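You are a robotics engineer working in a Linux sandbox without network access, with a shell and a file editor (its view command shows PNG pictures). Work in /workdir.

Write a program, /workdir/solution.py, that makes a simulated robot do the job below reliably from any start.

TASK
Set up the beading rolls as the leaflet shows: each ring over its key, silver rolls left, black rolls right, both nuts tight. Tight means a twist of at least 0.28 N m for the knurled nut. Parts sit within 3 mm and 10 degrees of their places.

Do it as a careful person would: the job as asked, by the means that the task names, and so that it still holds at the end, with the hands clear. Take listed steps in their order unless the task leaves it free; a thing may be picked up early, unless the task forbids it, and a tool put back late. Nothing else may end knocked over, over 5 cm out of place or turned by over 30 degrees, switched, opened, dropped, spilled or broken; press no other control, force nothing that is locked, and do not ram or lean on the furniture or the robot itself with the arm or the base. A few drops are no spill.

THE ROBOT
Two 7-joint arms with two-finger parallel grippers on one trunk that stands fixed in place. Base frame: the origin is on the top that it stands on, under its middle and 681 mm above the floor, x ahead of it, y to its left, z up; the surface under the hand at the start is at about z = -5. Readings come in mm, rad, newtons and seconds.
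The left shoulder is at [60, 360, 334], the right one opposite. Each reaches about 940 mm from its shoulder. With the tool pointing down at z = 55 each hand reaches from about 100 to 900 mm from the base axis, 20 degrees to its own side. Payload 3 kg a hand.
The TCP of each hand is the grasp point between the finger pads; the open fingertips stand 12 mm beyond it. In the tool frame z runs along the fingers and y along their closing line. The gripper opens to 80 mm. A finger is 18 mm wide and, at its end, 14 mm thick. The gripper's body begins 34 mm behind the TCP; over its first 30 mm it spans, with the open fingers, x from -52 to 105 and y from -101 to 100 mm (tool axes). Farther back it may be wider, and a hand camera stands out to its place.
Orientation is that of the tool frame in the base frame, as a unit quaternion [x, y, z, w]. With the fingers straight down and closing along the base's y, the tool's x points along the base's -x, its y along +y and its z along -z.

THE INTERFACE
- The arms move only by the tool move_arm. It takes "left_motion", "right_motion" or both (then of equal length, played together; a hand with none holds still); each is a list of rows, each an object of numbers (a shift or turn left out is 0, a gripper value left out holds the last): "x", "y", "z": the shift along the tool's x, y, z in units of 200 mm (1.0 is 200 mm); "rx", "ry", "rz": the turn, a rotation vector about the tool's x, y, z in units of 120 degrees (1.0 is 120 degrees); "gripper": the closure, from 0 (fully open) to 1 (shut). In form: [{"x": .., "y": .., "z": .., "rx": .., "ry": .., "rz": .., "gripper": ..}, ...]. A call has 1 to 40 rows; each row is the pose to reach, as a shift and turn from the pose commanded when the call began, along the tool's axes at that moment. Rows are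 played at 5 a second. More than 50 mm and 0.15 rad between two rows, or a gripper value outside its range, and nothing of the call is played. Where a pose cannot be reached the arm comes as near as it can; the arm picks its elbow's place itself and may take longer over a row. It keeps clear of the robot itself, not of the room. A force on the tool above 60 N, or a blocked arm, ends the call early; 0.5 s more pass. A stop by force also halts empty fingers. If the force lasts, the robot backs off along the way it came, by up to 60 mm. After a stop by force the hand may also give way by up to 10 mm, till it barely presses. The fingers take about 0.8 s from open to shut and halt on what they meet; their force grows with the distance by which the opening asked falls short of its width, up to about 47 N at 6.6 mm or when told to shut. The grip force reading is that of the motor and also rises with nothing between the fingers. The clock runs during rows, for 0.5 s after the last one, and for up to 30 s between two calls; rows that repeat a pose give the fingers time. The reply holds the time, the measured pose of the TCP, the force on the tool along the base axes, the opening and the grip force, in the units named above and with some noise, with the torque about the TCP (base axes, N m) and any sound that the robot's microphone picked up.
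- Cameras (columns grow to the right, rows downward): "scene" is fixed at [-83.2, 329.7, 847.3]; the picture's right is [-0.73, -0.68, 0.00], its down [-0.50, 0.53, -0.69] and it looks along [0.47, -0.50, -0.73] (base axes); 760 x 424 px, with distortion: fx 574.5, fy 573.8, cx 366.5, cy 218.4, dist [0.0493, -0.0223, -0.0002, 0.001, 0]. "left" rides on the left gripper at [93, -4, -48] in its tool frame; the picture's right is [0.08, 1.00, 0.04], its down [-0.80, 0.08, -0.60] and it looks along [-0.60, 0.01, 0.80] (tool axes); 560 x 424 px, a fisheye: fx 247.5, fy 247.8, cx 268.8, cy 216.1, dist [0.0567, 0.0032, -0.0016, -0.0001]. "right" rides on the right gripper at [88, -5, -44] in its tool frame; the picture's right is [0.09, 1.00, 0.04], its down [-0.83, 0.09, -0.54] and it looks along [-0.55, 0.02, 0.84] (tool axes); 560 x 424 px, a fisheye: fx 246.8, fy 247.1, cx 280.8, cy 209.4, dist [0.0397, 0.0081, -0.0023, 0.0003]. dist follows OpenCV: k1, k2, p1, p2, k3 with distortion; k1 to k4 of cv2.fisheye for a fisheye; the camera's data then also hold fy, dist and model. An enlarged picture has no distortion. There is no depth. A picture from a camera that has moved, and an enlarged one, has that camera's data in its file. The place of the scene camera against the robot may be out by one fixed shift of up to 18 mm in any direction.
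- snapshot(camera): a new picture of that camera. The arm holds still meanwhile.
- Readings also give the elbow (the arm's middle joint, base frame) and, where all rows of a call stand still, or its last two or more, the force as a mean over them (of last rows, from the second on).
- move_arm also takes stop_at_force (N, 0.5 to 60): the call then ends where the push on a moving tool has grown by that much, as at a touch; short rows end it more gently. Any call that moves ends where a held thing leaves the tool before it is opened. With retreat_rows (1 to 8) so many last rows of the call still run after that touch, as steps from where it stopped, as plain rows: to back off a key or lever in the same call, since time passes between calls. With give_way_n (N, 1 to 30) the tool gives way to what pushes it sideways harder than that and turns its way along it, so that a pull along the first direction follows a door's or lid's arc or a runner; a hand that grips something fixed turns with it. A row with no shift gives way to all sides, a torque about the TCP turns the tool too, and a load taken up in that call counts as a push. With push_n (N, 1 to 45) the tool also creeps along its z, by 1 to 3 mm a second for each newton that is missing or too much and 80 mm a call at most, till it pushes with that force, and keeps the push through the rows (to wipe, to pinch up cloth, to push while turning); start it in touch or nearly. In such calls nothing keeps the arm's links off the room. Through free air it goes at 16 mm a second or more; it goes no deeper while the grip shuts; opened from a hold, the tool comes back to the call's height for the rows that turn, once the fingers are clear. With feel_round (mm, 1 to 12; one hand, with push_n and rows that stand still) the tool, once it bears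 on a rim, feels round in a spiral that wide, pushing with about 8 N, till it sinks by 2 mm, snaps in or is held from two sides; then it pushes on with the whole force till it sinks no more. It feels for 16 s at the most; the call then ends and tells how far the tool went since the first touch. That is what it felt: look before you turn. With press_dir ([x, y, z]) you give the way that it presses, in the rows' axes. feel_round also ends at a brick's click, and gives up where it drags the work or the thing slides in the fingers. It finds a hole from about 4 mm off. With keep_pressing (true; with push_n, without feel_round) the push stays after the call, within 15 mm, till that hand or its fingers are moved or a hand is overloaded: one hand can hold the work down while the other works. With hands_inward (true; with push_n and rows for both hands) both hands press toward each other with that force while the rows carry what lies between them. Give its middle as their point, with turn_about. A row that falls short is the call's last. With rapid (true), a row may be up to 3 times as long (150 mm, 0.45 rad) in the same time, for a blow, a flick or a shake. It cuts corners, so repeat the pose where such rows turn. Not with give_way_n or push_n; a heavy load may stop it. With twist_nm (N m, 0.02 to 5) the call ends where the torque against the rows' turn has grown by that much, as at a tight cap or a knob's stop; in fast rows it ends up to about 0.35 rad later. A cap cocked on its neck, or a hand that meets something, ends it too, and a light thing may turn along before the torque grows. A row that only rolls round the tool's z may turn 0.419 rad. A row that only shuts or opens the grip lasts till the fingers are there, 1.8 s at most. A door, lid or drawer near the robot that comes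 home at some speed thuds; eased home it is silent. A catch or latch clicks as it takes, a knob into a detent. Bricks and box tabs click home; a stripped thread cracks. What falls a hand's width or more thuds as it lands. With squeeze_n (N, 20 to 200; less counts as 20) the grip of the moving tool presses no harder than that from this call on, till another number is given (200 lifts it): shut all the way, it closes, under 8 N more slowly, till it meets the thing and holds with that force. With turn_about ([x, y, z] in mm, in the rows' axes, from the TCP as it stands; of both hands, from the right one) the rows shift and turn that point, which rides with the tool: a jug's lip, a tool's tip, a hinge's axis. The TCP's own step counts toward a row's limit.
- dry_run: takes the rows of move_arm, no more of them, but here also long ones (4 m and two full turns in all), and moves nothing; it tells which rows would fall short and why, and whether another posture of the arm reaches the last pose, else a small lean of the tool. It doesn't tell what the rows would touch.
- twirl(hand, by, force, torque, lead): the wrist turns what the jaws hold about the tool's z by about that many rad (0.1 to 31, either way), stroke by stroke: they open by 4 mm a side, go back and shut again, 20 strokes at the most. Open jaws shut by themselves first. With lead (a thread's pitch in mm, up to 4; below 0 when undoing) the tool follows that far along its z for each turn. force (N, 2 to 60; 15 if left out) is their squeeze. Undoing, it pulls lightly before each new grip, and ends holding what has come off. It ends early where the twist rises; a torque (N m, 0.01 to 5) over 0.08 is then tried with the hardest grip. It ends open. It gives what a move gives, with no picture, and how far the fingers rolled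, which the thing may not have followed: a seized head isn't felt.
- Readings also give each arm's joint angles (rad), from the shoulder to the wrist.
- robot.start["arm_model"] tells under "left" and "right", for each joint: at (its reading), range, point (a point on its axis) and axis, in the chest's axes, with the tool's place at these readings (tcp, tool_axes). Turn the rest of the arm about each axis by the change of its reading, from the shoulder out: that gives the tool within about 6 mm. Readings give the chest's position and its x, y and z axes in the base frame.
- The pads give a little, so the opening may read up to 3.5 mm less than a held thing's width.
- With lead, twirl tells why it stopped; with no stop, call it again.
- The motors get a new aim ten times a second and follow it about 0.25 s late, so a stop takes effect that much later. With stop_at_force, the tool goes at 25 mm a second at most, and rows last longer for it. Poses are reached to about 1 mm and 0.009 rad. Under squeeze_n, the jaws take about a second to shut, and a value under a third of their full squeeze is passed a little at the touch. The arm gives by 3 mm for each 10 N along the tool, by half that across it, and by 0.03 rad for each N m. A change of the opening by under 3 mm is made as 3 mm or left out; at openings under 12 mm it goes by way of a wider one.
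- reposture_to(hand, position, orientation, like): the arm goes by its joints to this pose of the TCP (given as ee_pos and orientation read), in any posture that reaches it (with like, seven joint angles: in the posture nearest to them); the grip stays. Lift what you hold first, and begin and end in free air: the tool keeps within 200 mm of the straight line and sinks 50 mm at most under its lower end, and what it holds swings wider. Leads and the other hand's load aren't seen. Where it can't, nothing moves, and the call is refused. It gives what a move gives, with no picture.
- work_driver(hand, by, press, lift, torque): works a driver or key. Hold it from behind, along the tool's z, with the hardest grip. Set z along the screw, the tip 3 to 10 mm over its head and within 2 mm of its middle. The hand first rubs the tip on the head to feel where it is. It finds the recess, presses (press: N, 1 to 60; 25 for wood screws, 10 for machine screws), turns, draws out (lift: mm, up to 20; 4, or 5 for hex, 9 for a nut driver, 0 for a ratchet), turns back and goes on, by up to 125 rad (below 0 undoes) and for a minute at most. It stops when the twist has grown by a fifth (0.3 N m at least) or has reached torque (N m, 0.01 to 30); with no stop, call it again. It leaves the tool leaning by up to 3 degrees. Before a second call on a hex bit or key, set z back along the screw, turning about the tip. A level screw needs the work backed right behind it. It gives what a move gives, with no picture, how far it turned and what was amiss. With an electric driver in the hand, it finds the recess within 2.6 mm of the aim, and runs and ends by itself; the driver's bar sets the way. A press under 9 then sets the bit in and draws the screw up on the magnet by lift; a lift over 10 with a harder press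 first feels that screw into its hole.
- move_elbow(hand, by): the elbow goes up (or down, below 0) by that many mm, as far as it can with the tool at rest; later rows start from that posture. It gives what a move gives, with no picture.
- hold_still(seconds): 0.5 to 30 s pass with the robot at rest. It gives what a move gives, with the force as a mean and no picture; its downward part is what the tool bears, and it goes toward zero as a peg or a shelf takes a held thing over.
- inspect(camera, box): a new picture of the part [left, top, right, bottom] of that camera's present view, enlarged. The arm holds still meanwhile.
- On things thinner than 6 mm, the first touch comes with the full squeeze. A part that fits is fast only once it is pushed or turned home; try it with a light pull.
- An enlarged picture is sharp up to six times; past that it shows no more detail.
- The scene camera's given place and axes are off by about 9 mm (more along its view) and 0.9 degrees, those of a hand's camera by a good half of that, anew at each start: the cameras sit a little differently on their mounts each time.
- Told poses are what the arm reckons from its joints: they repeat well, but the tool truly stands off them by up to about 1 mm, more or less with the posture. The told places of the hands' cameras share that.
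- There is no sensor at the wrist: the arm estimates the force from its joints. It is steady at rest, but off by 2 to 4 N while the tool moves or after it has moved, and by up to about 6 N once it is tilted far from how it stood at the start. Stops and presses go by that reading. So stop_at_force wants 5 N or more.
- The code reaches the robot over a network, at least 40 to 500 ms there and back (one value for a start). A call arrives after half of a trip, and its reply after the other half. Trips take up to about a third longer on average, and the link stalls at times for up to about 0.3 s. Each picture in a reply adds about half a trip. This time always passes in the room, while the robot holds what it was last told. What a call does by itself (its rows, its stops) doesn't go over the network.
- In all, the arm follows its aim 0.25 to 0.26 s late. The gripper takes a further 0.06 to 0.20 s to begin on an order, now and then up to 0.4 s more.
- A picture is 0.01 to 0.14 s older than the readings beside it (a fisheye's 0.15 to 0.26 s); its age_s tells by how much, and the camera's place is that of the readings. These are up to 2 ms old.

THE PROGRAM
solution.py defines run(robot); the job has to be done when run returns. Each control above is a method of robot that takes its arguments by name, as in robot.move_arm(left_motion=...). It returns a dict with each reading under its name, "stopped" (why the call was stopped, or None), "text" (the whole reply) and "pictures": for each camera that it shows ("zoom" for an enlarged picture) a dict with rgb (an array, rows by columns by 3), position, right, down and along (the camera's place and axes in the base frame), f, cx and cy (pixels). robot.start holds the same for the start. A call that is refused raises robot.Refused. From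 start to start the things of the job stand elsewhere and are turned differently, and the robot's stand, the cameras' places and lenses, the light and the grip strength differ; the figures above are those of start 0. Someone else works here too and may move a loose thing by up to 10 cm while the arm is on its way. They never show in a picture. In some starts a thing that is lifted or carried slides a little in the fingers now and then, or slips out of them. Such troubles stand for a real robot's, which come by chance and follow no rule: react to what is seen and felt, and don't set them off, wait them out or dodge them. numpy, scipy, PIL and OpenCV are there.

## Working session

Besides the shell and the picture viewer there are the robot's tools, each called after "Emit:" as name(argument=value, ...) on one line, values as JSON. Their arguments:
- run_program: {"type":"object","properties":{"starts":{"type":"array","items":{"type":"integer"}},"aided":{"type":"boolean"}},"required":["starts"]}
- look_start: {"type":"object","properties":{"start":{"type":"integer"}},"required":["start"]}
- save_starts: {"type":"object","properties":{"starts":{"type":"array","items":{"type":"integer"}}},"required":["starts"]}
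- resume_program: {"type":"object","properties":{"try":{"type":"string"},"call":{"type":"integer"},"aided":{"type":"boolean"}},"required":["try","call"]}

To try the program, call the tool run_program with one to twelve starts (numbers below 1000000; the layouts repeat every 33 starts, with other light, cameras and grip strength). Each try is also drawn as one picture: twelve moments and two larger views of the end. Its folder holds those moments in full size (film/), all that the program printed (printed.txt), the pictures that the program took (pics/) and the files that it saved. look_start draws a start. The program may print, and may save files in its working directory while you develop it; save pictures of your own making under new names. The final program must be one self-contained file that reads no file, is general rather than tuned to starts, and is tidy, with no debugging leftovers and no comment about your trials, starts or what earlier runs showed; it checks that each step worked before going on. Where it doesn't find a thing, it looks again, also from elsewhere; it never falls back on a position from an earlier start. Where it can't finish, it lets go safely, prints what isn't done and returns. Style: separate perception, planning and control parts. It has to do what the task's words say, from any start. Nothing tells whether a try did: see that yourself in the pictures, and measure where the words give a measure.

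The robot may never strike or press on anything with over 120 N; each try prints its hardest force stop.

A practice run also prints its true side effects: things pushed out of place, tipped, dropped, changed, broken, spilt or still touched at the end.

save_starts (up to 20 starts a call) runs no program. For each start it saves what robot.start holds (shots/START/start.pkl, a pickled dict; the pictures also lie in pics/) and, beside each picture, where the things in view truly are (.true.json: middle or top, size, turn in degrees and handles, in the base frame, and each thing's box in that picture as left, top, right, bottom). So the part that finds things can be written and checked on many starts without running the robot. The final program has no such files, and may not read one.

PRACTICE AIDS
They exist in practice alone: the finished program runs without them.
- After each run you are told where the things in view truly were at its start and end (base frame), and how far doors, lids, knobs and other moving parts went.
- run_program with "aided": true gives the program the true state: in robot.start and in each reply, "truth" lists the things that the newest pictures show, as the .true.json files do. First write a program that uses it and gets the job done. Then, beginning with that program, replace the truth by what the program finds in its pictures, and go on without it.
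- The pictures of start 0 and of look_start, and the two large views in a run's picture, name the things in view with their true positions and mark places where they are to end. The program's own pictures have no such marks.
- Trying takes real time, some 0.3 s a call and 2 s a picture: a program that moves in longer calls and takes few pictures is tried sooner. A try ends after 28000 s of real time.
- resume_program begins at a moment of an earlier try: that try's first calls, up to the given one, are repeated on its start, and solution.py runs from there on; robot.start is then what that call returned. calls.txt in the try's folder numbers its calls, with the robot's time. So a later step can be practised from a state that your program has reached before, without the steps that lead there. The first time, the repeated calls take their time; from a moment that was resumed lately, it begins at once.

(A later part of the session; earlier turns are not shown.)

```bash
cd /workdir && ls -la . src dev exp runs | head -120 && wc -l src/*
```

```text
.:
total 128
drwxr-xr-x 10 agent agent  4096 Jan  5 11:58 .
drwxr-xr-x 22 root  root   4096 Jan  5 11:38 ..
drwxr-xr-x  2 agent agent  4096 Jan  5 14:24 dev
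drwxr-xr-x  2 agent agent  4096 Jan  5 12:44 exp
drwxr-xr-x  2 agent agent  4096 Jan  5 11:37 pics
drwxr-xr-x 18 agent agent  4096 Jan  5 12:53 runs
drwxr-xr-x 38 agent agent  4096 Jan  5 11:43 shots
-rw-r--r--  1 agent agent 85293 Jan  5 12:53 solution.py
drwxr-xr-x  2 agent agent  4096 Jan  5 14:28 src
drwxr-xr-x  3 agent agent  4096 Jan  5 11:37 start0
drwxr-xr-x  2 agent agent  4096 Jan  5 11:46 view

dev:
total 84
drwxr-xr-x  2 agent agent 4096 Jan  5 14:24 .
drwxr-xr-x 10 agent agent 4096 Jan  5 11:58 ..
-rw-r--r--  1 agent agent 2671 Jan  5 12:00 ba0.py
-rw-r--r--  1 agent agent 3002 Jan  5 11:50 base.py
-rw-r--r--  1 agent agent  593 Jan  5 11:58 build.py
-rw-r--r--  1 agent agent  914 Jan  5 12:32 errs.py
-rw-r--r--  1 agent agent 1298 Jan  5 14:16 hops.py
-rw-r--r--  1 agent agent 1913 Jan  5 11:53 kin0.py
-rw-r--r--  1 agent agent 1763 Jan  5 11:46 lay.py
-rw-r--r--  1 agent agent 4614 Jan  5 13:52 lib.py
-rw-r--r--  1 agent agent  664 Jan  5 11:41 mont.py
-rw-r--r--  1 agent agent  326 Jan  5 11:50 show.py
-rw-r--r--  1 agent agent  880 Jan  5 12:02 t1.py
-rw-r--r--  1 agent agent 1355 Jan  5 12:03 t2.py
-rw-r--r--  1 agent agent 1196 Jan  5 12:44 t3.py
-rw-r--r--  1 agent agent  678 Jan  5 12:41 t4.py
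-rw-r--r--  1 agent agent  581 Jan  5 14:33 t5.py
-rw-r--r--  1 agent agent 2105 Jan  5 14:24 t6.py
-rw-r--r--  1 agent agent 1264 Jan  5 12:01 tones.py
-rw-r--r--  1 agent agent  453 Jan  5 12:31 v.py

exp:
total 28
drwxr-xr-x  2 agent agent 4096 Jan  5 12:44 .
drwxr-xr-x 10 agent agent 4096 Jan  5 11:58 ..
-rw-r--r--  1 agent agent 2072 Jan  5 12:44 closeups.py
-rw-r--r--  1 agent agent 3976 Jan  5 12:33 common.py
-rw-r--r--  1 agent agent 2047 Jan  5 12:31 ring1.py
-rw-r--r--  1 agent agent 2950 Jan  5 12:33 ring2.py
-rw-r--r--  1 agent agent 2745 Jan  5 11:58 survey.py

runs:
total 72
drwxr-xr-x 18 agent agent 4096 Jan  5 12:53 .
drwxr-xr-x 10 agent agent 4096 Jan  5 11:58 ..
drwxr-xr-x  3 agent agent 4096 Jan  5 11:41 002_start1
drwxr-xr-x  4 agent agent 4096 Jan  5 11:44 004_start2
drwxr-xr-x  4 agent agent 4096 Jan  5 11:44 005_start2
drwxr-xr-x  4 agent agent 4096 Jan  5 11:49 006_start2
drwxr-xr-x  4 agent agent 4096 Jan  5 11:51 007_start2
drwxr-xr-x  4 agent agent 4096 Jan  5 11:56 008_start2
drwxr-xr-x  4 agent agent 4096 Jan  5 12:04 009_start1
drwxr-xr-x  4 agent agent 4096 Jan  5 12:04 009_start2
drwxr-xr-x  4 agent agent 4096 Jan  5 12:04 009_start28
drwxr-xr-x  4 agent agent 4096 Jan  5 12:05 009_start8
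drwxr-xr-x  4 agent agent 4096 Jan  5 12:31 010_start2
drwxr-xr-x  4 agent agent 4096 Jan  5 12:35 011_start2
drwxr-xr-x  4 agent agent 4096 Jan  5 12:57 012_start1
drwxr-xr-x  4 agent agent 4096 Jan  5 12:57 012_start2
drwxr-xr-x  4 agent agent 4096 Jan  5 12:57 012_start28
drwxr-xr-x  4 agent agent 4096 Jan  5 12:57 012_start8

src:
total 128
drwxr-xr-x  2 agent agent  4096 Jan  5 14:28 .
drwxr-xr-x 10 agent agent  4096 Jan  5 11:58 ..
-rw-r--r--  1 agent agent   858 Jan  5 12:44 00_head.py
-rw-r--r--  1 agent agent  7055 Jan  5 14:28 10_geometry.py
-rw-r--r--  1 agent agent  1203 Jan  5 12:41 12_solid.py
-rw-r--r--  1 agent agent  3674 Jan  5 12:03 20_camera.py
-rw-r--r--  1 agent agent  9857 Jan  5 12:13 22_image.py
-rw-r--r--  1 agent agent  9123 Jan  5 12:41 24_fixture.py
-rw-r--r--  1 agent agent 12083 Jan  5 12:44 26_parts.py
-rw-r--r--  1 agent agent  5720 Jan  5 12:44 30_room.py
-rw-r--r--  1 agent agent  7609 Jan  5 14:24 40_planner.py
-rw-r--r--  1 agent agent  7526 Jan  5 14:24 42_router.py
-rw-r--r--  1 agent agent  9722 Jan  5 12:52 44_grips.py
-rw-r--r--  1 agent agent  4655 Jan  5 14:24 50_control.py
-rw-r--r--  1 agent agent  4389 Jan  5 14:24 54_mover.py
-rw-r--r--  1 agent agent  4900 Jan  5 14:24 60_scout.py
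-rw-r--r--  1 agent agent  1922 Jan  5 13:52 95_dev.py
   34 src/00_head.py
  172 src/10_geometry.py
   35 src/12_solid.py
   91 src/20_camera.py
  198 src/22_image.py
  178 src/24_fixture.py
  238 src/26_parts.py
  108 src/30_room.py
  142 src/40_planner.py
  134 src/42_router.py
  204 src/44_grips.py
  106 src/50_control.py
   90 src/54_mover.py
   94 src/60_scout.py
   35 src/95_dev.py
 1859 total
```

```bash
cd /workdir && cat src/00_head.py src/10_geometry.py src/12_solid.py src/20_camera.py
```

```text
"""Sets up the beading roll set: keyed rings, bridge, nuts and rim guide, in the leaflet's order.

The file has five parts: geometry, perception, planning, control and the job itself.
Lengths are in mm, angles in rad and places in the base frame unless a name says otherwise.
"""
import itertools
from dataclasses import dataclass, field, replace

import cv2
import numpy as np
from scipy import ndimage
from scipy.optimize import least_squares
from scipy.spatial.transform import Rotation

HANDS = ("left", "right")
DEG = np.pi / 180
UP = np.array([0.0, 0.0, 1.0])


class Trouble(Exception):
    """A step did not work; the message says which and how."""


class Blocked(Trouble):
    """An arm cannot get where it is to go."""


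class Slipped(Trouble):
    """A held part has left the fingers."""


def other_hand(hand):
    return HANDS[hand == "left"]

# ======================================================================================
# Geometry
# ======================================================================================

def unit(v):
    v = np.asarray(v, float)
    return v / np.maximum(np.linalg.norm(v, axis=-1, keepdims=True), 1e-12)


def wrap(angle, period=2 * np.pi):
    return (angle + period / 2) % period - period / 2


def rot_y(angle):
    c, s = np.cos(angle), np.sin(angle)
    m = np.zeros(np.shape(angle) + (3, 3))
    m[..., 0, 0], m[..., 0, 2], m[..., 2, 0], m[..., 2, 2], m[..., 1, 1] = c, s, -s, c, 1
    return m


def rot_z(angle):
    c, s = np.cos(angle), np.sin(angle)
    m = np.zeros(np.shape(angle) + (3, 3))
    m[..., 0, 0], m[..., 0, 1], m[..., 1, 0], m[..., 1, 1], m[..., 2, 2] = c, -s, s, c, 1
    return m


def from_rotvec(v):
    return Rotation.from_rotvec(np.reshape(v, (-1, 3))).as_matrix().reshape(np.shape(v) + (3,))


def to_rotvec(m):
    return Rotation.from_matrix(m).as_rotvec()


def tool_axes(yaw, pitch=0.0):
    """Fingers down, camera facing along `yaw`; a positive pitch swings the camera over the fingers."""
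    return rot_z(yaw) @ rot_y(np.pi + pitch)


class Pose:
    """A frame: its origin p and its axes, the columns of R."""

    def __init__(self, p=(0, 0, 0), R=None):
        self.p = np.array(p, float)
        self.R = np.eye(3) if R is None else np.array(R, float)

    def __matmul__(self, other):
        return Pose(self.p + self.R @ other.p, self.R @ other.R)

    def inverse(self):
        return Pose(-self.R.T @ self.p, self.R.T)

    def apply(self, points):
        return np.asarray(points, float) @ self.R.T + self.p

    def local(self, points):
        return (np.asarray(points, float) - self.p) @ self.R

    def shifted(self, by):
        return Pose(self.p + by, self.R)

    def raised(self, by):
        return Pose(self.p + by * UP, self.R)

    def toward(self, other, share):
        turn = from_rotvec(share * to_rotvec(self.R.T @ other.R))
        return Pose(self.p + share * (other.p - self.p), self.R @ turn)

    def gap(self, other):
        """The distance and the angle to another pose."""
        return np.linalg.norm(other.p - self.p), np.linalg.norm(to_rotvec(self.R.T @ other.R))

    @property
    def yaw(self):
        return np.arctan2(self.R[1, 0], self.R[0, 0])

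    @property
    def tilt(self):
        return np.arccos(np.clip(self.R[2, 2], -1, 1))


def circle(radius, z, angles):
    return np.stack([radius * np.cos(angles), radius * np.sin(angles), np.full(len(angles), float(z))], -1)


def segment(a, b, count, trim=0.0):
    return np.array(a, float) + np.linspace(trim, 1 - trim, count)[:, None] * np.subtract(b, a)


class Arm:
    """Kinematics of one arm. Its joints turn about z, y, z, y, z, y, z; postures may come in batches."""

    UPPER = np.array([82.5, 0.0, 316.0])
    FORE = np.array([-82.5, 0.0, 384.0])
    WRIST = np.array([-88.0, 0.0, 207.0])
    LEAST_BEND = 0.65

    def __init__(self, model, chest):
        self.shoulder = np.array(model["point"][0]) + [0, 0, chest[2]]
        side = np.sign(model["axis"][0][2])
        self.sense = np.array([side, 1, side, 1, side, 1, side])
        self.low, self.high = np.array(model["range"]).T
        self.low[3] = max(self.low[3], self.LEAST_BEND)

    def chain(self, q):
        """The axes of the seven links, and the places of the elbow, the wrist and the TCP."""
        q = np.asarray(q, float) * self.sense
        axes = [rot_z(q[..., 0])]
        for i in range(1, 7):
            axes.append(axes[-1] @ (rot_y if i % 2 else rot_z)(q[..., i]))
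        elbow = self.shoulder + axes[2] @ self.UPPER
        wrist = elbow + axes[3] @ self.FORE
        return axes, elbow, wrist, wrist + axes[5] @ self.WRIST

    def pose(self, q):
        axes, _, _, tcp = self.chain(q)
        return Pose(tcp, axes[6])

    def slack(self, q):
        """How far the joint that is nearest to an end of its range is from it."""
        return np.minimum(q - self.low, self.high - q).min(-1)

    def postures(self, p, R, samples=72):
        """Postures that reach the poses (p, R), each with the index of the pose that it reaches."""
        last = np.linspace(self.low[6], self.high[6], samples) * self.sense[6]
        hand = R[:, None] @ rot_z(-last)
        span = p[:, None] - hand @ self.WRIST - self.shoulder
        upper, fore = np.linalg.norm(self.UPPER), np.linalg.norm(self.FORE)
        cos_bend = ((span ** 2).sum(-1) - upper ** 2 - fore ** 2) / (2 * upper * fore)
        straight = np.arctan2(self.UPPER[0], self.UPPER[2]) - np.arctan2(self.FORE[0], self.FORE[2])
        bend = straight + np.arccos(np.clip(cos_bend, -1, 1))
        in_fore = rot_y(-bend) @ self.UPPER + self.FORE
        in_hand = np.einsum("nkij,nki->nkj", hand, span)
        sin_roll = -in_hand[..., 1] / in_fore[..., 0]
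        index, k = np.nonzero((np.abs(cos_bend) < 0.985) & (np.abs(sin_roll) < 1))
        hand, bend, in_fore, in_hand = hand[index, k], bend[index, k], in_fore[index, k], in_hand[index, k]
        first_roll = np.arcsin(sin_roll[index, k])
        found = []
        for roll in (first_roll, wrap(np.pi - first_roll)):
            flex = np.arctan2(in_fore[:, 0] * np.cos(roll), in_fore[:, 2]) - np.arctan2(in_hand[:, 0], in_hand[:, 2])
            flex = wrap(flex - 1.3) + 1.3
            m = hand @ rot_y(-flex) @ rot_z(-roll) @ rot_y(-bend)
            for s in (1, -1):
                found.append(np.stack([np.arctan2(s * m[:, 1, 2], s * m[:, 0, 2]),
                                       s * np.arccos(np.clip(m[:, 2, 2], -1, 1)),
                                       np.arctan2(s * m[:, 2, 1], -s * m[:, 2, 0]),
                                       bend, roll, flex, last[k]], -1) * self.sense)
        q, index = np.concatenate(found), np.tile(index, 4)
        inside = self.slack(q) > 0.03
        return q[inside], index[inside]

    def follow(self, q, p, R, rounds=3):
        """The postures in which short straight moves from q to the poses (p, R) end."""
        for _ in range(rounds):
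            axes, elbow, wrist, tcp = self.chain(q)
            pivots = [self.shoulder] * 3 + [elbow, wrist, wrist, tcp]
            spin = np.stack([axes[i][..., 1 if i % 2 else 2] for i in range(7)], -2)
            lever = np.stack([tcp - pivot for pivot in pivots], -2) / 1000
            rates = np.concatenate([np.cross(spin, lever), spin], -1)
            error = np.concatenate([(p - tcp) / 1000, to_rotvec(R @ np.swapaxes(axes[6], -1, -2))], -1)
            normal = np.swapaxes(rates, -1, -2) @ rates + 1e-5 * np.eye(6)
            q = q + self.sense * (rates @ np.linalg.solve(normal, error[..., None]))[..., 0]
        return q

    def strain(self, q):
        """A cost that is low for a plain elbow-up posture with all joints well inside their ranges."""
        room = np.maximum(np.minimum(q - self.low, self.high - q), 0)
        twist = 0.35 * q[..., 2] ** 2 + 0.25 * q[..., 4] ** 2 + 0.1 * q[..., 0] ** 2
        return twist + 3 * np.exp(-room / 0.12).sum(-1)


@dataclass
class Solid:
    """An upright prism from the bench up to `top`: a rectangle of half sides `half`, grown by `radius`."""
    centre: tuple
    top: float
    radius: float = 0.0
    half: tuple = (0.0, 0.0)
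    yaw: float = 0.0

    @property
    def reach(self):
        return np.hypot(*self.half) + self.radius

    def distance_in_plan(self, points):
        flat = np.abs((points[..., :2] - self.centre[:2]) @ rot_z(self.yaw)[:2, :2]) - self.half
        outside = np.maximum(flat, 0)
        return np.hypot(outside[..., 0], outside[..., 1]) + np.minimum(flat.max(-1), 0) - self.radius

    def distance(self, points):
        across, above = self.distance_in_plan(points), points[..., 2] - self.top
        return np.hypot(np.maximum(across, 0), np.maximum(above, 0)) + np.minimum(np.maximum(across, above), 0)


def pedestal_solids(shoulder):
    x, y, z = shoulder
    return [Solid((x, y), z, 60), Solid((x - 43, y), 60, 40, (75, 50)), Solid((x - 30, y), 140, 55, (38, 12))]


def mount_solid(shoulder):
    return Solid((shoulder[0] - 23, shoulder[1]), 0, 0, (108, 105))


MAST_SOLIDS = [Solid((0, 0), 70, 52), Solid((0, 0), 150, 42, (28, 0)), Solid((-25, 0), 900, 30, (25, 8))]


# ======================================================================================
# Perception: cameras
# ======================================================================================

SIGHT_RISE = 15 * DEG  # the middle of the view that the fingers leave free lies this far off the optical axis


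class Lens:
    """Maps between pixels and directions in a camera's own frame (pinhole or fisheye)."""

    def __init__(self, picture):
        self.focal = np.array([picture["f"], picture.get("fy", picture["f"])], float)
        self.centre = np.array([picture["cx"], picture["cy"]], float)
        self.fisheye = np.array(picture["dist"][:4]) if picture.get("model") == "fisheye" else None
        self.size = np.array(picture["rgb"].shape[1::-1])

    def pixels(self, points):
        if self.fisheye is None:
            scale = 1 / np.maximum(points[..., 2], 1e-3)
        else:
            off_axis = np.hypot(points[..., 0], points[..., 1]) + 1e-9
            angle = np.arctan2(off_axis, points[..., 2])
            square = np.minimum(angle, 1.5) ** 2
            scale = angle * (1 + square * np.polyval(self.fisheye[::-1], square)) / off_axis
        return points[..., :2] * scale[..., None] * self.focal + self.centre

    def covers(self, pixels, margin=0):
        return ((pixels >= margin) & (pixels <= self.size - 1 - margin)).all(-1)


def told_camera_pose(picture):
    axes = np.array([picture["right"], picture["down"], picture["along"]], float).T
    return Pose(picture["position"], Rotation.from_matrix(axes).as_matrix())


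class HandCamera:
    """A hand's camera: how it is told to sit on the tool, and the correction that calibration finds."""

    def __init__(self, picture, tool):
        self.lens = Lens(picture)
        self.told_mount = tool.inverse() @ told_camera_pose(picture)
        self.correction = Pose()
        self.doubt = 12.0

    @property
    def mount(self):
        return self.told_mount @ self.correction


class View:
    """One enlarged picture of a hand's camera, with the place it was taken from."""

    def __init__(self, picture, camera, opening):
        self.rgb = np.ascontiguousarray(picture["rgb"], np.uint8)
        self.lens = Lens(picture)
        self.camera = camera
        self.opening = opening
        self.told = told_camera_pose(picture)
        self.shares = self.open = None

    @property
    def pose(self):
        return self.told @ self.camera.correction

    @property
    def tool(self):
        return self.told @ self.camera.told_mount.inverse()

    def project(self, points):
        return self.lens.pixels(self.pose.local(points))

    def rays(self, pixels):
        flat = (np.asarray(pixels, float) - self.lens.centre) / self.lens.focal
        return unit(np.concatenate([flat, np.ones(flat.shape[:-1] + (1,))], -1)) @ self.pose.R.T

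    def on_plane(self, pixels, z):
        rays, eye = self.rays(pixels), self.pose.p
        return eye + rays * ((z - eye[2]) / np.minimum(rays[..., 2], -1e-3))[..., None]

    def pixels_per_mm(self, point):
        return self.lens.focal[0] / max(self.pose.local(point)[2], 1.0)

    def sample(self, image, pixels):
        """The values of an image of this view's size at these pixels; zero outside it."""
        flat = np.clip(pixels, -5, 5000).reshape(-1, 2).astype(np.float32)
        padded = np.zeros((-(-len(flat) // 1024) * 1024, 2), np.float32)
        padded[:len(flat)] = flat
        values = cv2.remap(np.asarray(image, np.float32), padded.reshape(-1, 1024, 2), None, cv2.INTER_LINEAR)
        return values.reshape((len(padded),) + image.shape[2:])[:len(flat)].reshape(pixels.shape[:-1] + image.shape[2:])
```

```bash
cd /workdir && cat src/22_image.py src/24_fixture.py
```

```text
# ======================================================================================
# Perception: colours and edges
# ======================================================================================

def chroma(rgb):
    """Colour without brightness: the logarithms of green over red and of blue over green."""
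    return np.diff(np.log(np.asarray(rgb, np.float32) + 6), axis=-1)


def ramp(value, low, high):
    return np.clip((value - low) / (high - low), 0, 1)


class Palette:
    """Sorts pixels by colour, with white and the mat's green as they look in this light."""

    def __init__(self, views):
        colours = np.concatenate([cv2.GaussianBlur(v.rgb, (0, 0), 1.5)[::4, ::4].reshape(-1, 3) for v in views])
        tones, green = chroma(colours), colours[:, 1]
        pale = (np.abs(tones) < 0.25).all(1) & (tones @ [1, -1] < 0.2) & (colours.max(1) < 245)
        self.white = np.median(tones[pale & (green >= np.percentile(green[pale], 60))], 0)
        tones = tones - self.white
        greenish = (tones[:, 0] > 0.1) & (tones @ [1, -1] > 0.18) & (np.abs(tones) < 0.7).all(1)
        self.mat = np.median(tones[greenish], 0)

    def shares(self, view):
        """For each colour an image that tells, from 0 to 1, how much each pixel has it."""
        if view.shares is None:
            rgb = cv2.GaussianBlur(view.rgb.astype(np.float32), (0, 0), 0.8)
            tone = chroma(rgb) - self.white
            cool, size = tone.sum(-1), np.linalg.norm(self.mat)
            along, across = tone @ self.mat / size ** 2, np.abs(tone @ (self.mat[::-1] * [1, -1])) / size
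            blue = ramp(np.minimum(tone[..., 1], 0.6 * cool), 0.12, 0.26)
            warm, yellowness = ramp(-cool, 0.25, 0.45), tone[..., 1] / np.minimum(cool, -0.01)
            mat = ramp(along, 0.4, 0.65) * ramp(across, 0.3, 0.18) * (1 - warm) * (1 - blue)
            brass, red = warm * ramp(yellowness, 0.55, 0.68), warm * ramp(yellowness, 0.33, 0.22)
            grey = np.clip(1 - mat - blue - warm, 0, 1)
            mat_level = np.median(rgb[mat > 0.5, 1]) if (mat > 0.5).mean() > 0.02 else 80.0
            view.shares = {"mat": mat, "blue": blue, "brass": brass, "red": red, "orange": warm - brass - red,
                           "grey": grey, "lightness": rgb[..., 1] / mat_level}
            view.shares = {name: image.astype(np.float32) for name, image in view.shares.items()}
        return view.shares


def seen_in(view, points, margin=2):
    return view.lens.covers(view.project(points), margin) & ~hidden_by_fingers(view, points)


def mean_over_views(views, images, points):
    """What the images show at these points, as a mean over the views that see them, and their number."""
    total, count = np.zeros(points.shape[:-1], np.float32), np.zeros(points.shape[:-1], np.float32)
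    for view, image in zip(views, images):
        pixels = view.project(points)
        weight = view.sample(open_pixels(view), pixels)
        total += weight * view.sample(image, pixels)
        count += weight
    return total / np.maximum(count, 1e-3), count


def open_pixels(view):
    """An image that is 1 where the view is not blocked by the hand's fingers."""
    if view.open is None:
        coarse = np.stack(np.meshgrid(*(np.arange(1.5, size, 4) for size in view.lens.size)), -1)
        blocked = hidden_by_fingers(view, view.pose.p + 400 * view.rays(coarse))
        view.open = cv2.resize(1 - blocked.astype(np.float32), tuple(view.lens.size.tolist()))
    return view.open


def bench_grid(x_range, y_range, z, pitch):
    x, y = np.meshgrid(np.arange(*x_range, pitch), np.arange(*y_range, pitch), indexing="ij")
    return np.stack([x, y, np.full(x.shape, z)], -1).astype(float)


def ring_kernel(inner, outer):
    """A filter that averages over a ring, its radii in pixels."""
    steps = np.arange(-int(outer) - 1, int(outer) + 2)
    radius = np.hypot(*np.meshgrid(steps, steps))
    kernel = np.clip(np.minimum(outer - radius, radius - inner if inner else 1) + 0.5, 0, 1)
    return (kernel / kernel.sum()).astype(np.float32)


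def hidden_by_fingers(view, points):
    """Which points a finger of the camera's own hand hides."""
    eye = view.camera.mount.p
    sight = view.tool.local(points) - eye
    sight = np.where(np.abs(sight) < 1e-6, 1e-6, sight)
    hidden = np.zeros(sight.shape[:-1], bool)
    half, slack = view.opening / 2, view.camera.doubt
    for side in (-1, 1):
        for low, high in (((-9, half, -10), (9, half + 14, 12)), ((-11, half + 6, -40), (11, half + 27, -6))):
            ends = (np.array([np.subtract(low, slack), np.add(high, slack)]) * [1, side, 1] - eye)
            first, second = ends[0] / sight, ends[1] / sight
            enter, leave = np.minimum(first, second).max(-1), np.maximum(first, second).min(-1)
            hidden |= (enter < leave) & (enter < 1)
    return hidden


class Edges:
    """The edges of one view, to be compared with outlines: arrays of points and tangents, (..., 2, 3)."""

    def __init__(self, view, blur=1.0):
        self.view = view
        shade = cv2.GaussianBlur(np.log(view.rgb.astype(np.float32) + 12), (0, 0), blur)
        self.slopes = [cv2.Sobel(shade, cv2.CV_32F, *order, scale=blur / 8) for order in ((1, 0), (0, 1))]
        self.grain = max(float(np.median(np.linalg.norm(np.dstack(self.slopes)[::4, ::4], axis=-1))), 0.004)

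    def normals(self, outline):
        pixels = self.view.project(outline[..., 0, :])
        along = unit(self.view.project(outline[..., 0, :] + 0.05 * outline[..., 1, :]) - pixels)
        return pixels, along[..., ::-1] * [1, -1]

    def strength(self, pixels, normals):
        """How strongly the colour changes along the normals, in units of the picture's grain."""
        dx, dy = (self.view.sample(slope, pixels) for slope in self.slopes)
        nx, ny = normals[..., :1], normals[..., 1:]
        across, along = np.linalg.norm(dx * nx + dy * ny, axis=-1), np.linalg.norm(dx * ny - dy * nx, axis=-1)
        return np.maximum(across - along, 0) / self.grain

    def visible(self, outline):
        return seen_in(self.view, outline[..., 0, :], 3)

    def support(self, outline):
        """From 0 to 1: how well edges bear out each point of an outline."""
        strength = self.strength(*self.normals(outline))
        return strength ** 2 / (strength ** 2 + 9)

    def best_shift(self, outline, reach):
        """The shift in the picture, up to `reach` pixels, that lays an outline best on edges, and its support."""
        pixels, normals = self.normals(outline)
        best = np.zeros(2)
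        for steps in (np.arange(-reach, reach + 0.1, 1.0), np.arange(-1, 1.01, 0.2)):
            shifts = best + np.stack(np.meshgrid(steps, steps), -1).reshape(-1, 2)
            strength = self.strength(pixels + shifts[:, None], normals)
            scores = (strength / (strength + 8)).mean(1)
            best = shifts[scores.argmax()]
        return best, scores.max()

    def nearest(self, outline, reach):
        """For each point of an outline the best edge within `reach` pixels: its place, normal and weight."""
        pixels, normals = self.normals(outline)
        offsets = np.linspace(-reach, reach, int(4 * reach) + 3)
        strength = self.strength(pixels[:, None] + offsets[:, None] * normals[:, None], normals[:, None])
        before, middle, after = strength[:, :-2], strength[:, 1:-1], strength[:, 2:]
        merit = middle / (middle + 6) * np.exp(-(offsets[1:-1] / reach) ** 2)
        merit = np.where((middle >= before) & (middle > after), merit, 0)
        at = np.arange(len(pixels)), merit.argmax(1)
        between = 0.5 * (after[at] - before[at]) / np.maximum(2 * middle[at] - before[at] - after[at], 1e-6)
        offset = offsets[1:-1][at[1]] + np.clip(between, -1, 1) * (offsets[1] - offsets[0])
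        weight = np.where(merit[at] > 0, middle[at] ** 2 / (middle[at] ** 2 + 9), 0)
        return pixels + offset[:, None] * normals, normals, weight


def arc_outline(radius, z, angles, centre=(0, 0)):
    points = circle(radius, z, angles) + [centre[0], centre[1], 0]
    return np.stack([points, circle(1, 0, angles + np.pi / 2)], 1)


def line_outline(a, b, count, trim=0.1):
    return np.stack([segment(a, b, count, trim), np.tile(unit(np.subtract(b, a)), (count, 1))], 1)


def placed(outline, pose):
    return outline @ pose.R.T + np.array([pose.p, np.zeros(3)])


def full_turn(count):
    return np.arange(count) * 2 * np.pi / count


def fit_outline(edge_sets, outline_of, guess, doubt, reaches):
    """Adjusts the numbers `guess`, each good to about `doubt`, till outline_of(numbers, view) lies on edges.

    Returns the numbers and, for each view, how well each visible point is borne out (NaN if hidden).
    """
    guess, doubt = np.array(guess, float), np.array(doubt, float)
    change = np.zeros(len(guess))

    def misses(matches, numbers):
        return [((edges.view.project(outline_of(numbers, edges.view)[:, 0]) - found) * normals).sum(-1)
                for edges, found, normals, _, _ in matches]

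    def residuals(trial, matches):
        apart = misses(matches, guess + trial * doubt)
        return np.concatenate([miss * match[3] * match[4] for miss, match in zip(apart, matches)] + [0.5 * trial])

    for reach in reaches:
        matches = []
        for edges in edge_sets:
            outline = outline_of(guess + change * doubt, edges.view)
            matches.append((edges, *edges.nearest(outline, reach), edges.visible(outline)))
        change = least_squares(residuals, change, loss="cauchy", f_scale=max(0.2 * reach, 0.5), max_nfev=8,
                               args=(matches,)).x
    numbers = guess + change * doubt
    borne = [np.where(match[4], match[3] * np.exp(-(miss / (0.6 * reaches[-1])) ** 2), np.nan)
             for miss, match in zip(misses(matches, numbers), matches)]
    return numbers, borne


# ======================================================================================
# Perception: the base with its shafts, and the calibration of the hand cameras
# ======================================================================================

LEFT, RIGHT = 1, -1


@dataclass
class Fixture:
    """The bolted base. Its frame lies on the plate's top, with x away from the robot; the keys face -x.

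    The kit comes in several sizes: `scale` multiplies its nominal widths and `stretch` its heights.
    """
    pose: Pose
    scale: float = 1.0
    stretch: float = 1.0

    PLATE_HALF, PLATE_HEIGHT = (65.0, 100.0), 21.0
    BOLT = (50.0, 85.0, 5.0)
    SHAFT_X, PIN_X, HALF_SPAN = 10.0, -46.0, 36.0
    SHAFT_RADIUS, THREAD_RADIUS, TIP_RADIUS, PIN_TIP_RADIUS = 10.0, 6.0, 5.0, 2.9
    PIN_TOP, SHOULDER, SHAFT_TOP = 18.3, 108.0, 145.0

    @property
    def sizes(self):
        return np.array([self.scale, self.scale, self.stretch])

    @property
    def bench_z(self):
        return self.pose.p[2] - self.PLATE_HEIGHT * self.stretch

    @property
    def plate(self):
        return Solid(self.pose.p[:2], self.point(*self.BOLT)[2], 0, self.scale * np.array(self.PLATE_HALF), self.pose.yaw)

    def solids(self):
        posts = [(self.SHAFT_X, self.SHOULDER + 3, self.SHAFT_RADIUS + 2), (self.SHAFT_X, self.SHAFT_TOP, self.THREAD_RADIUS),
                 (self.PIN_X, self.PIN_TOP, 4)]
        tops = [(self.point(x, side * self.HALF_SPAN, z), radius) for x, z, radius in posts for side in (LEFT, RIGHT)]
        return [self.plate] + [Solid(top[:2], top[2], radius * self.scale) for top, radius in tops]

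    def point(self, *nominal):
        return self.pose.apply(self.sizes * nominal)

    def shaft(self, side, height):
        return self.point(self.SHAFT_X, side * self.HALF_SPAN, height)

    def landmarks(self):
        """The four bolt heads, the two pin tops, the two shoulders and the two shaft tops."""
        marks = [np.multiply(self.BOLT, (i, j, 1)) for i in (-1, 1) for j in (-1, 1)]
        for x, z in ((self.PIN_X, self.PIN_TOP), (self.SHAFT_X, self.SHOULDER), (self.SHAFT_X, self.SHAFT_TOP)):
            marks += [(x, side * self.HALF_SPAN, z) for side in (LEFT, RIGHT)]
        return self.pose.apply(self.sizes * marks)

    def landmark_outline(self, index, eye):
        """The circle round a landmark other than a bolt, as far as it shows from `eye`."""
        centre = self.landmarks()[index]
        radius = (self.PIN_TIP_RADIUS, self.SHAFT_RADIUS, self.TIP_RADIUS)[(index - 4) // 2]
        angles = full_turn(32)
        if radius == self.SHAFT_RADIUS:
            angles = np.arctan2(*(eye - centre)[1::-1]) + np.linspace(-2.2, 2.2, 32)
        return arc_outline(radius * self.scale, centre[2], angles, centre)

    def shaft_hides(self, points, eye):
        """Which points lie behind a bare shaft as seen from `eye`."""
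        hidden = np.zeros(len(points), bool)
        for side in (LEFT, RIGHT):
            axis = segment(self.shaft(side, 0), self.shaft(side, self.SHAFT_TOP), 30)
            apart = np.linalg.norm(np.cross(axis - points[:, None], unit(eye - points)[:, None]), axis=-1).min(1)
            beside = np.linalg.norm((points - axis[0])[:, :2], axis=1) > 5
            hidden |= beside & (apart < 19 * self.scale)
        return hidden


def find_plate(views, palette):
    """A first guess of the base: the one wide blue patch at about the plate's height."""
    pitch = 3.0
    grid = bench_grid((60, 720), (-900, 560), 15, pitch)
    blue, _ = mean_over_views(views, [palette.shares(v)["blue"] for v in views], grid)
    filled = ndimage.binary_fill_holes(ndimage.binary_closing(blue > 0.55, iterations=2))
    depth = ndimage.distance_transform_edt(filled) * pitch
    if depth.max() < 45:
        return None
    labels, _ = ndimage.label(ndimage.distance_transform_edt(depth < 30) * pitch <= 30)
    patch = grid[labels == labels.flat[depth.argmax()]][:, :2]
    centre, sides, angle = cv2.minAreaRect(patch.astype(np.float32))
    scale = np.clip(sum(sides) / (2 * sum(Fixture.PLATE_HALF)), 0.85, 1.2)
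    return Fixture(Pose((*centre, 15), rot_z(wrap(angle * DEG + (sides[0] > sides[1]) * np.pi / 2, np.pi))), scale)


def sight_bolts(view, palette, fixture, within):
    """The pixels at which bolt heads show as islands in the blue, by landmark index."""
    sightings = {}
    for index, bolt in enumerate(fixture.landmarks()[:4]):
        grid = bench_grid((-40, 40), (-40, 40), 0, 0.5) + bolt
        blue = view.sample(palette.shares(view)["blue"] * open_pixels(view), view.project(grid))
        labels, count = ndimage.label(ndimage.binary_opening(blue < 0.5, iterations=3))
        for label in range(1, count + 1):
            island = grid[labels == label]
            spread = np.linalg.norm(island - island.mean(0), axis=1).max() / fixture.scale
            roundness = len(island) / 4 / (np.pi * (spread * fixture.scale) ** 2)
            if 6 < spread < 12.5 and roundness > 0.68 and np.linalg.norm(island.mean(0) - bolt) < within:
                sightings[index] = view.project(island.mean(0))
    return sightings


def sight_landmarks(edges, fixture, within):
    """The pixels at which the landmarks' outlines show, by landmark index."""
    view, sightings = edges.view, {}
    marks = fixture.landmarks()
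    for index in np.flatnonzero(~fixture.shaft_hides(marks, view.pose.p)):
        outlines = [fixture.landmark_outline(index, view.pose.p)] if index >= 4 else [
            placed(hexagon_outline(8.0 * fixture.scale), Pose(marks[index], fixture.pose.R @ rot_z(turn)))
            for turn in np.arange(0, 60, 10) * DEG]
        if edges.visible(outlines[0]).all():
            reach = np.ceil(within * view.pixels_per_mm(marks[index]))
            shift, support = max((edges.best_shift(outline, reach) for outline in outlines), key=lambda s: s[1])
            if support > 0.35 and np.abs(shift).max() < reach:
                sightings[index] = view.project(marks[index]) + shift
    return sightings


def hexagon_outline(radius):
    corners = circle(radius, 0, full_turn(6))
    return np.concatenate([line_outline(corners[i - 1], corners[i], 4, 0.2) for i in range(6)])


def adjust_bundle(fixture, views, sightings):
    """Fits the base, and the corrections of the cameras, to the sightings. Returns it with the misses in pixels."""
    cameras = list(dict.fromkeys(view.camera for view in views))
    seen = [(view, list(s), np.array(list(s.values()))) for view, s in zip(views, sightings) if s]
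    start = np.r_[fixture.pose.p, fixture.pose.yaw, fixture.scale, fixture.stretch]
    doubt = np.r_[30, 30, 30, 0.3, 0.2, 0.2, np.tile([5, 5, 5, 0.01, 0.01, 0.01], len(cameras)),
                  np.full(3 * len(seen), 0.4)]

    def unpack(trial):
        change = trial * doubt
        base = start + change[:6]
        for i, camera in enumerate(cameras, 1):
            camera.correction = Pose(change[6 * i:6 * i + 3], from_rotvec(change[6 * i + 3:6 * i + 6]))
        return Fixture(Pose(base[:3], rot_z(base[3])), *base[4:]), change[6 + 6 * len(cameras):].reshape(-1, 3)

    def misses(trial):
        model, arm_errors = unpack(trial)
        marks = model.landmarks()
        return np.concatenate([view.project(marks[indices] + error) - pixels
                               for (view, indices, pixels), error in zip(seen, arm_errors)])

    best = least_squares(lambda trial: np.r_[misses(trial).ravel() / 0.3, trial], np.zeros(len(doubt)),
                         loss="soft_l1", f_scale=2.0, x_scale="jac", max_nfev=40).x
    log('bundle', len(seen), 'views', len(misses(best)), 'marks, miss', np.percentile(np.linalg.norm(misses(best), axis=1), [50, 90, 100]), 'arm', unpack(best)[1].std(0), (best * doubt)[6:18] * np.tile([1, 1, 1, 57, 57, 57], 2)) #dev
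    return unpack(best)[0], np.linalg.norm(misses(best), axis=1)


def calibrate(fixture, views, palette):
    """Locates and measures the base from views of it, and corrects the cameras that took them."""
    sightings = [sight_bolts(view, palette, fixture, 25) for view in views]
    if sum(len(s) >= 2 for s in sightings) < 4:
        raise Trouble("the bolts of the base do not show")
    fixture, _ = adjust_bundle(fixture, views, sightings)
    edge_sets = [Edges(view) for view in views]

    def support(model):
        return sum(edges.best_shift(model.landmark_outline(index, edges.view.pose.p), 3)[1]
                   for edges in edge_sets if edges.view.pixels_per_mm(model.pose.p) > 1.1 for index in range(6, 10))

    bolt_top = fixture.point(0, 0, Fixture.BOLT[2])
    fixture = max((Fixture(Pose(bolt_top - stretch * Fixture.BOLT[2] * UP, fixture.pose.R), fixture.scale, stretch)
                   for stretch in np.arange(0.78, 1.26, 0.015)), key=support)
    for within in (3.0, 1.5):
        fixture, misses = adjust_bundle(fixture, views, [sight_landmarks(e, fixture, within) for e in edge_sets])
    if len(misses) < 30 or np.median(misses) > 1:
        raise Trouble("the base does not look as expected")
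    for view in views:
        view.camera.doubt, view.open = 1.5, None
    return fixture
```

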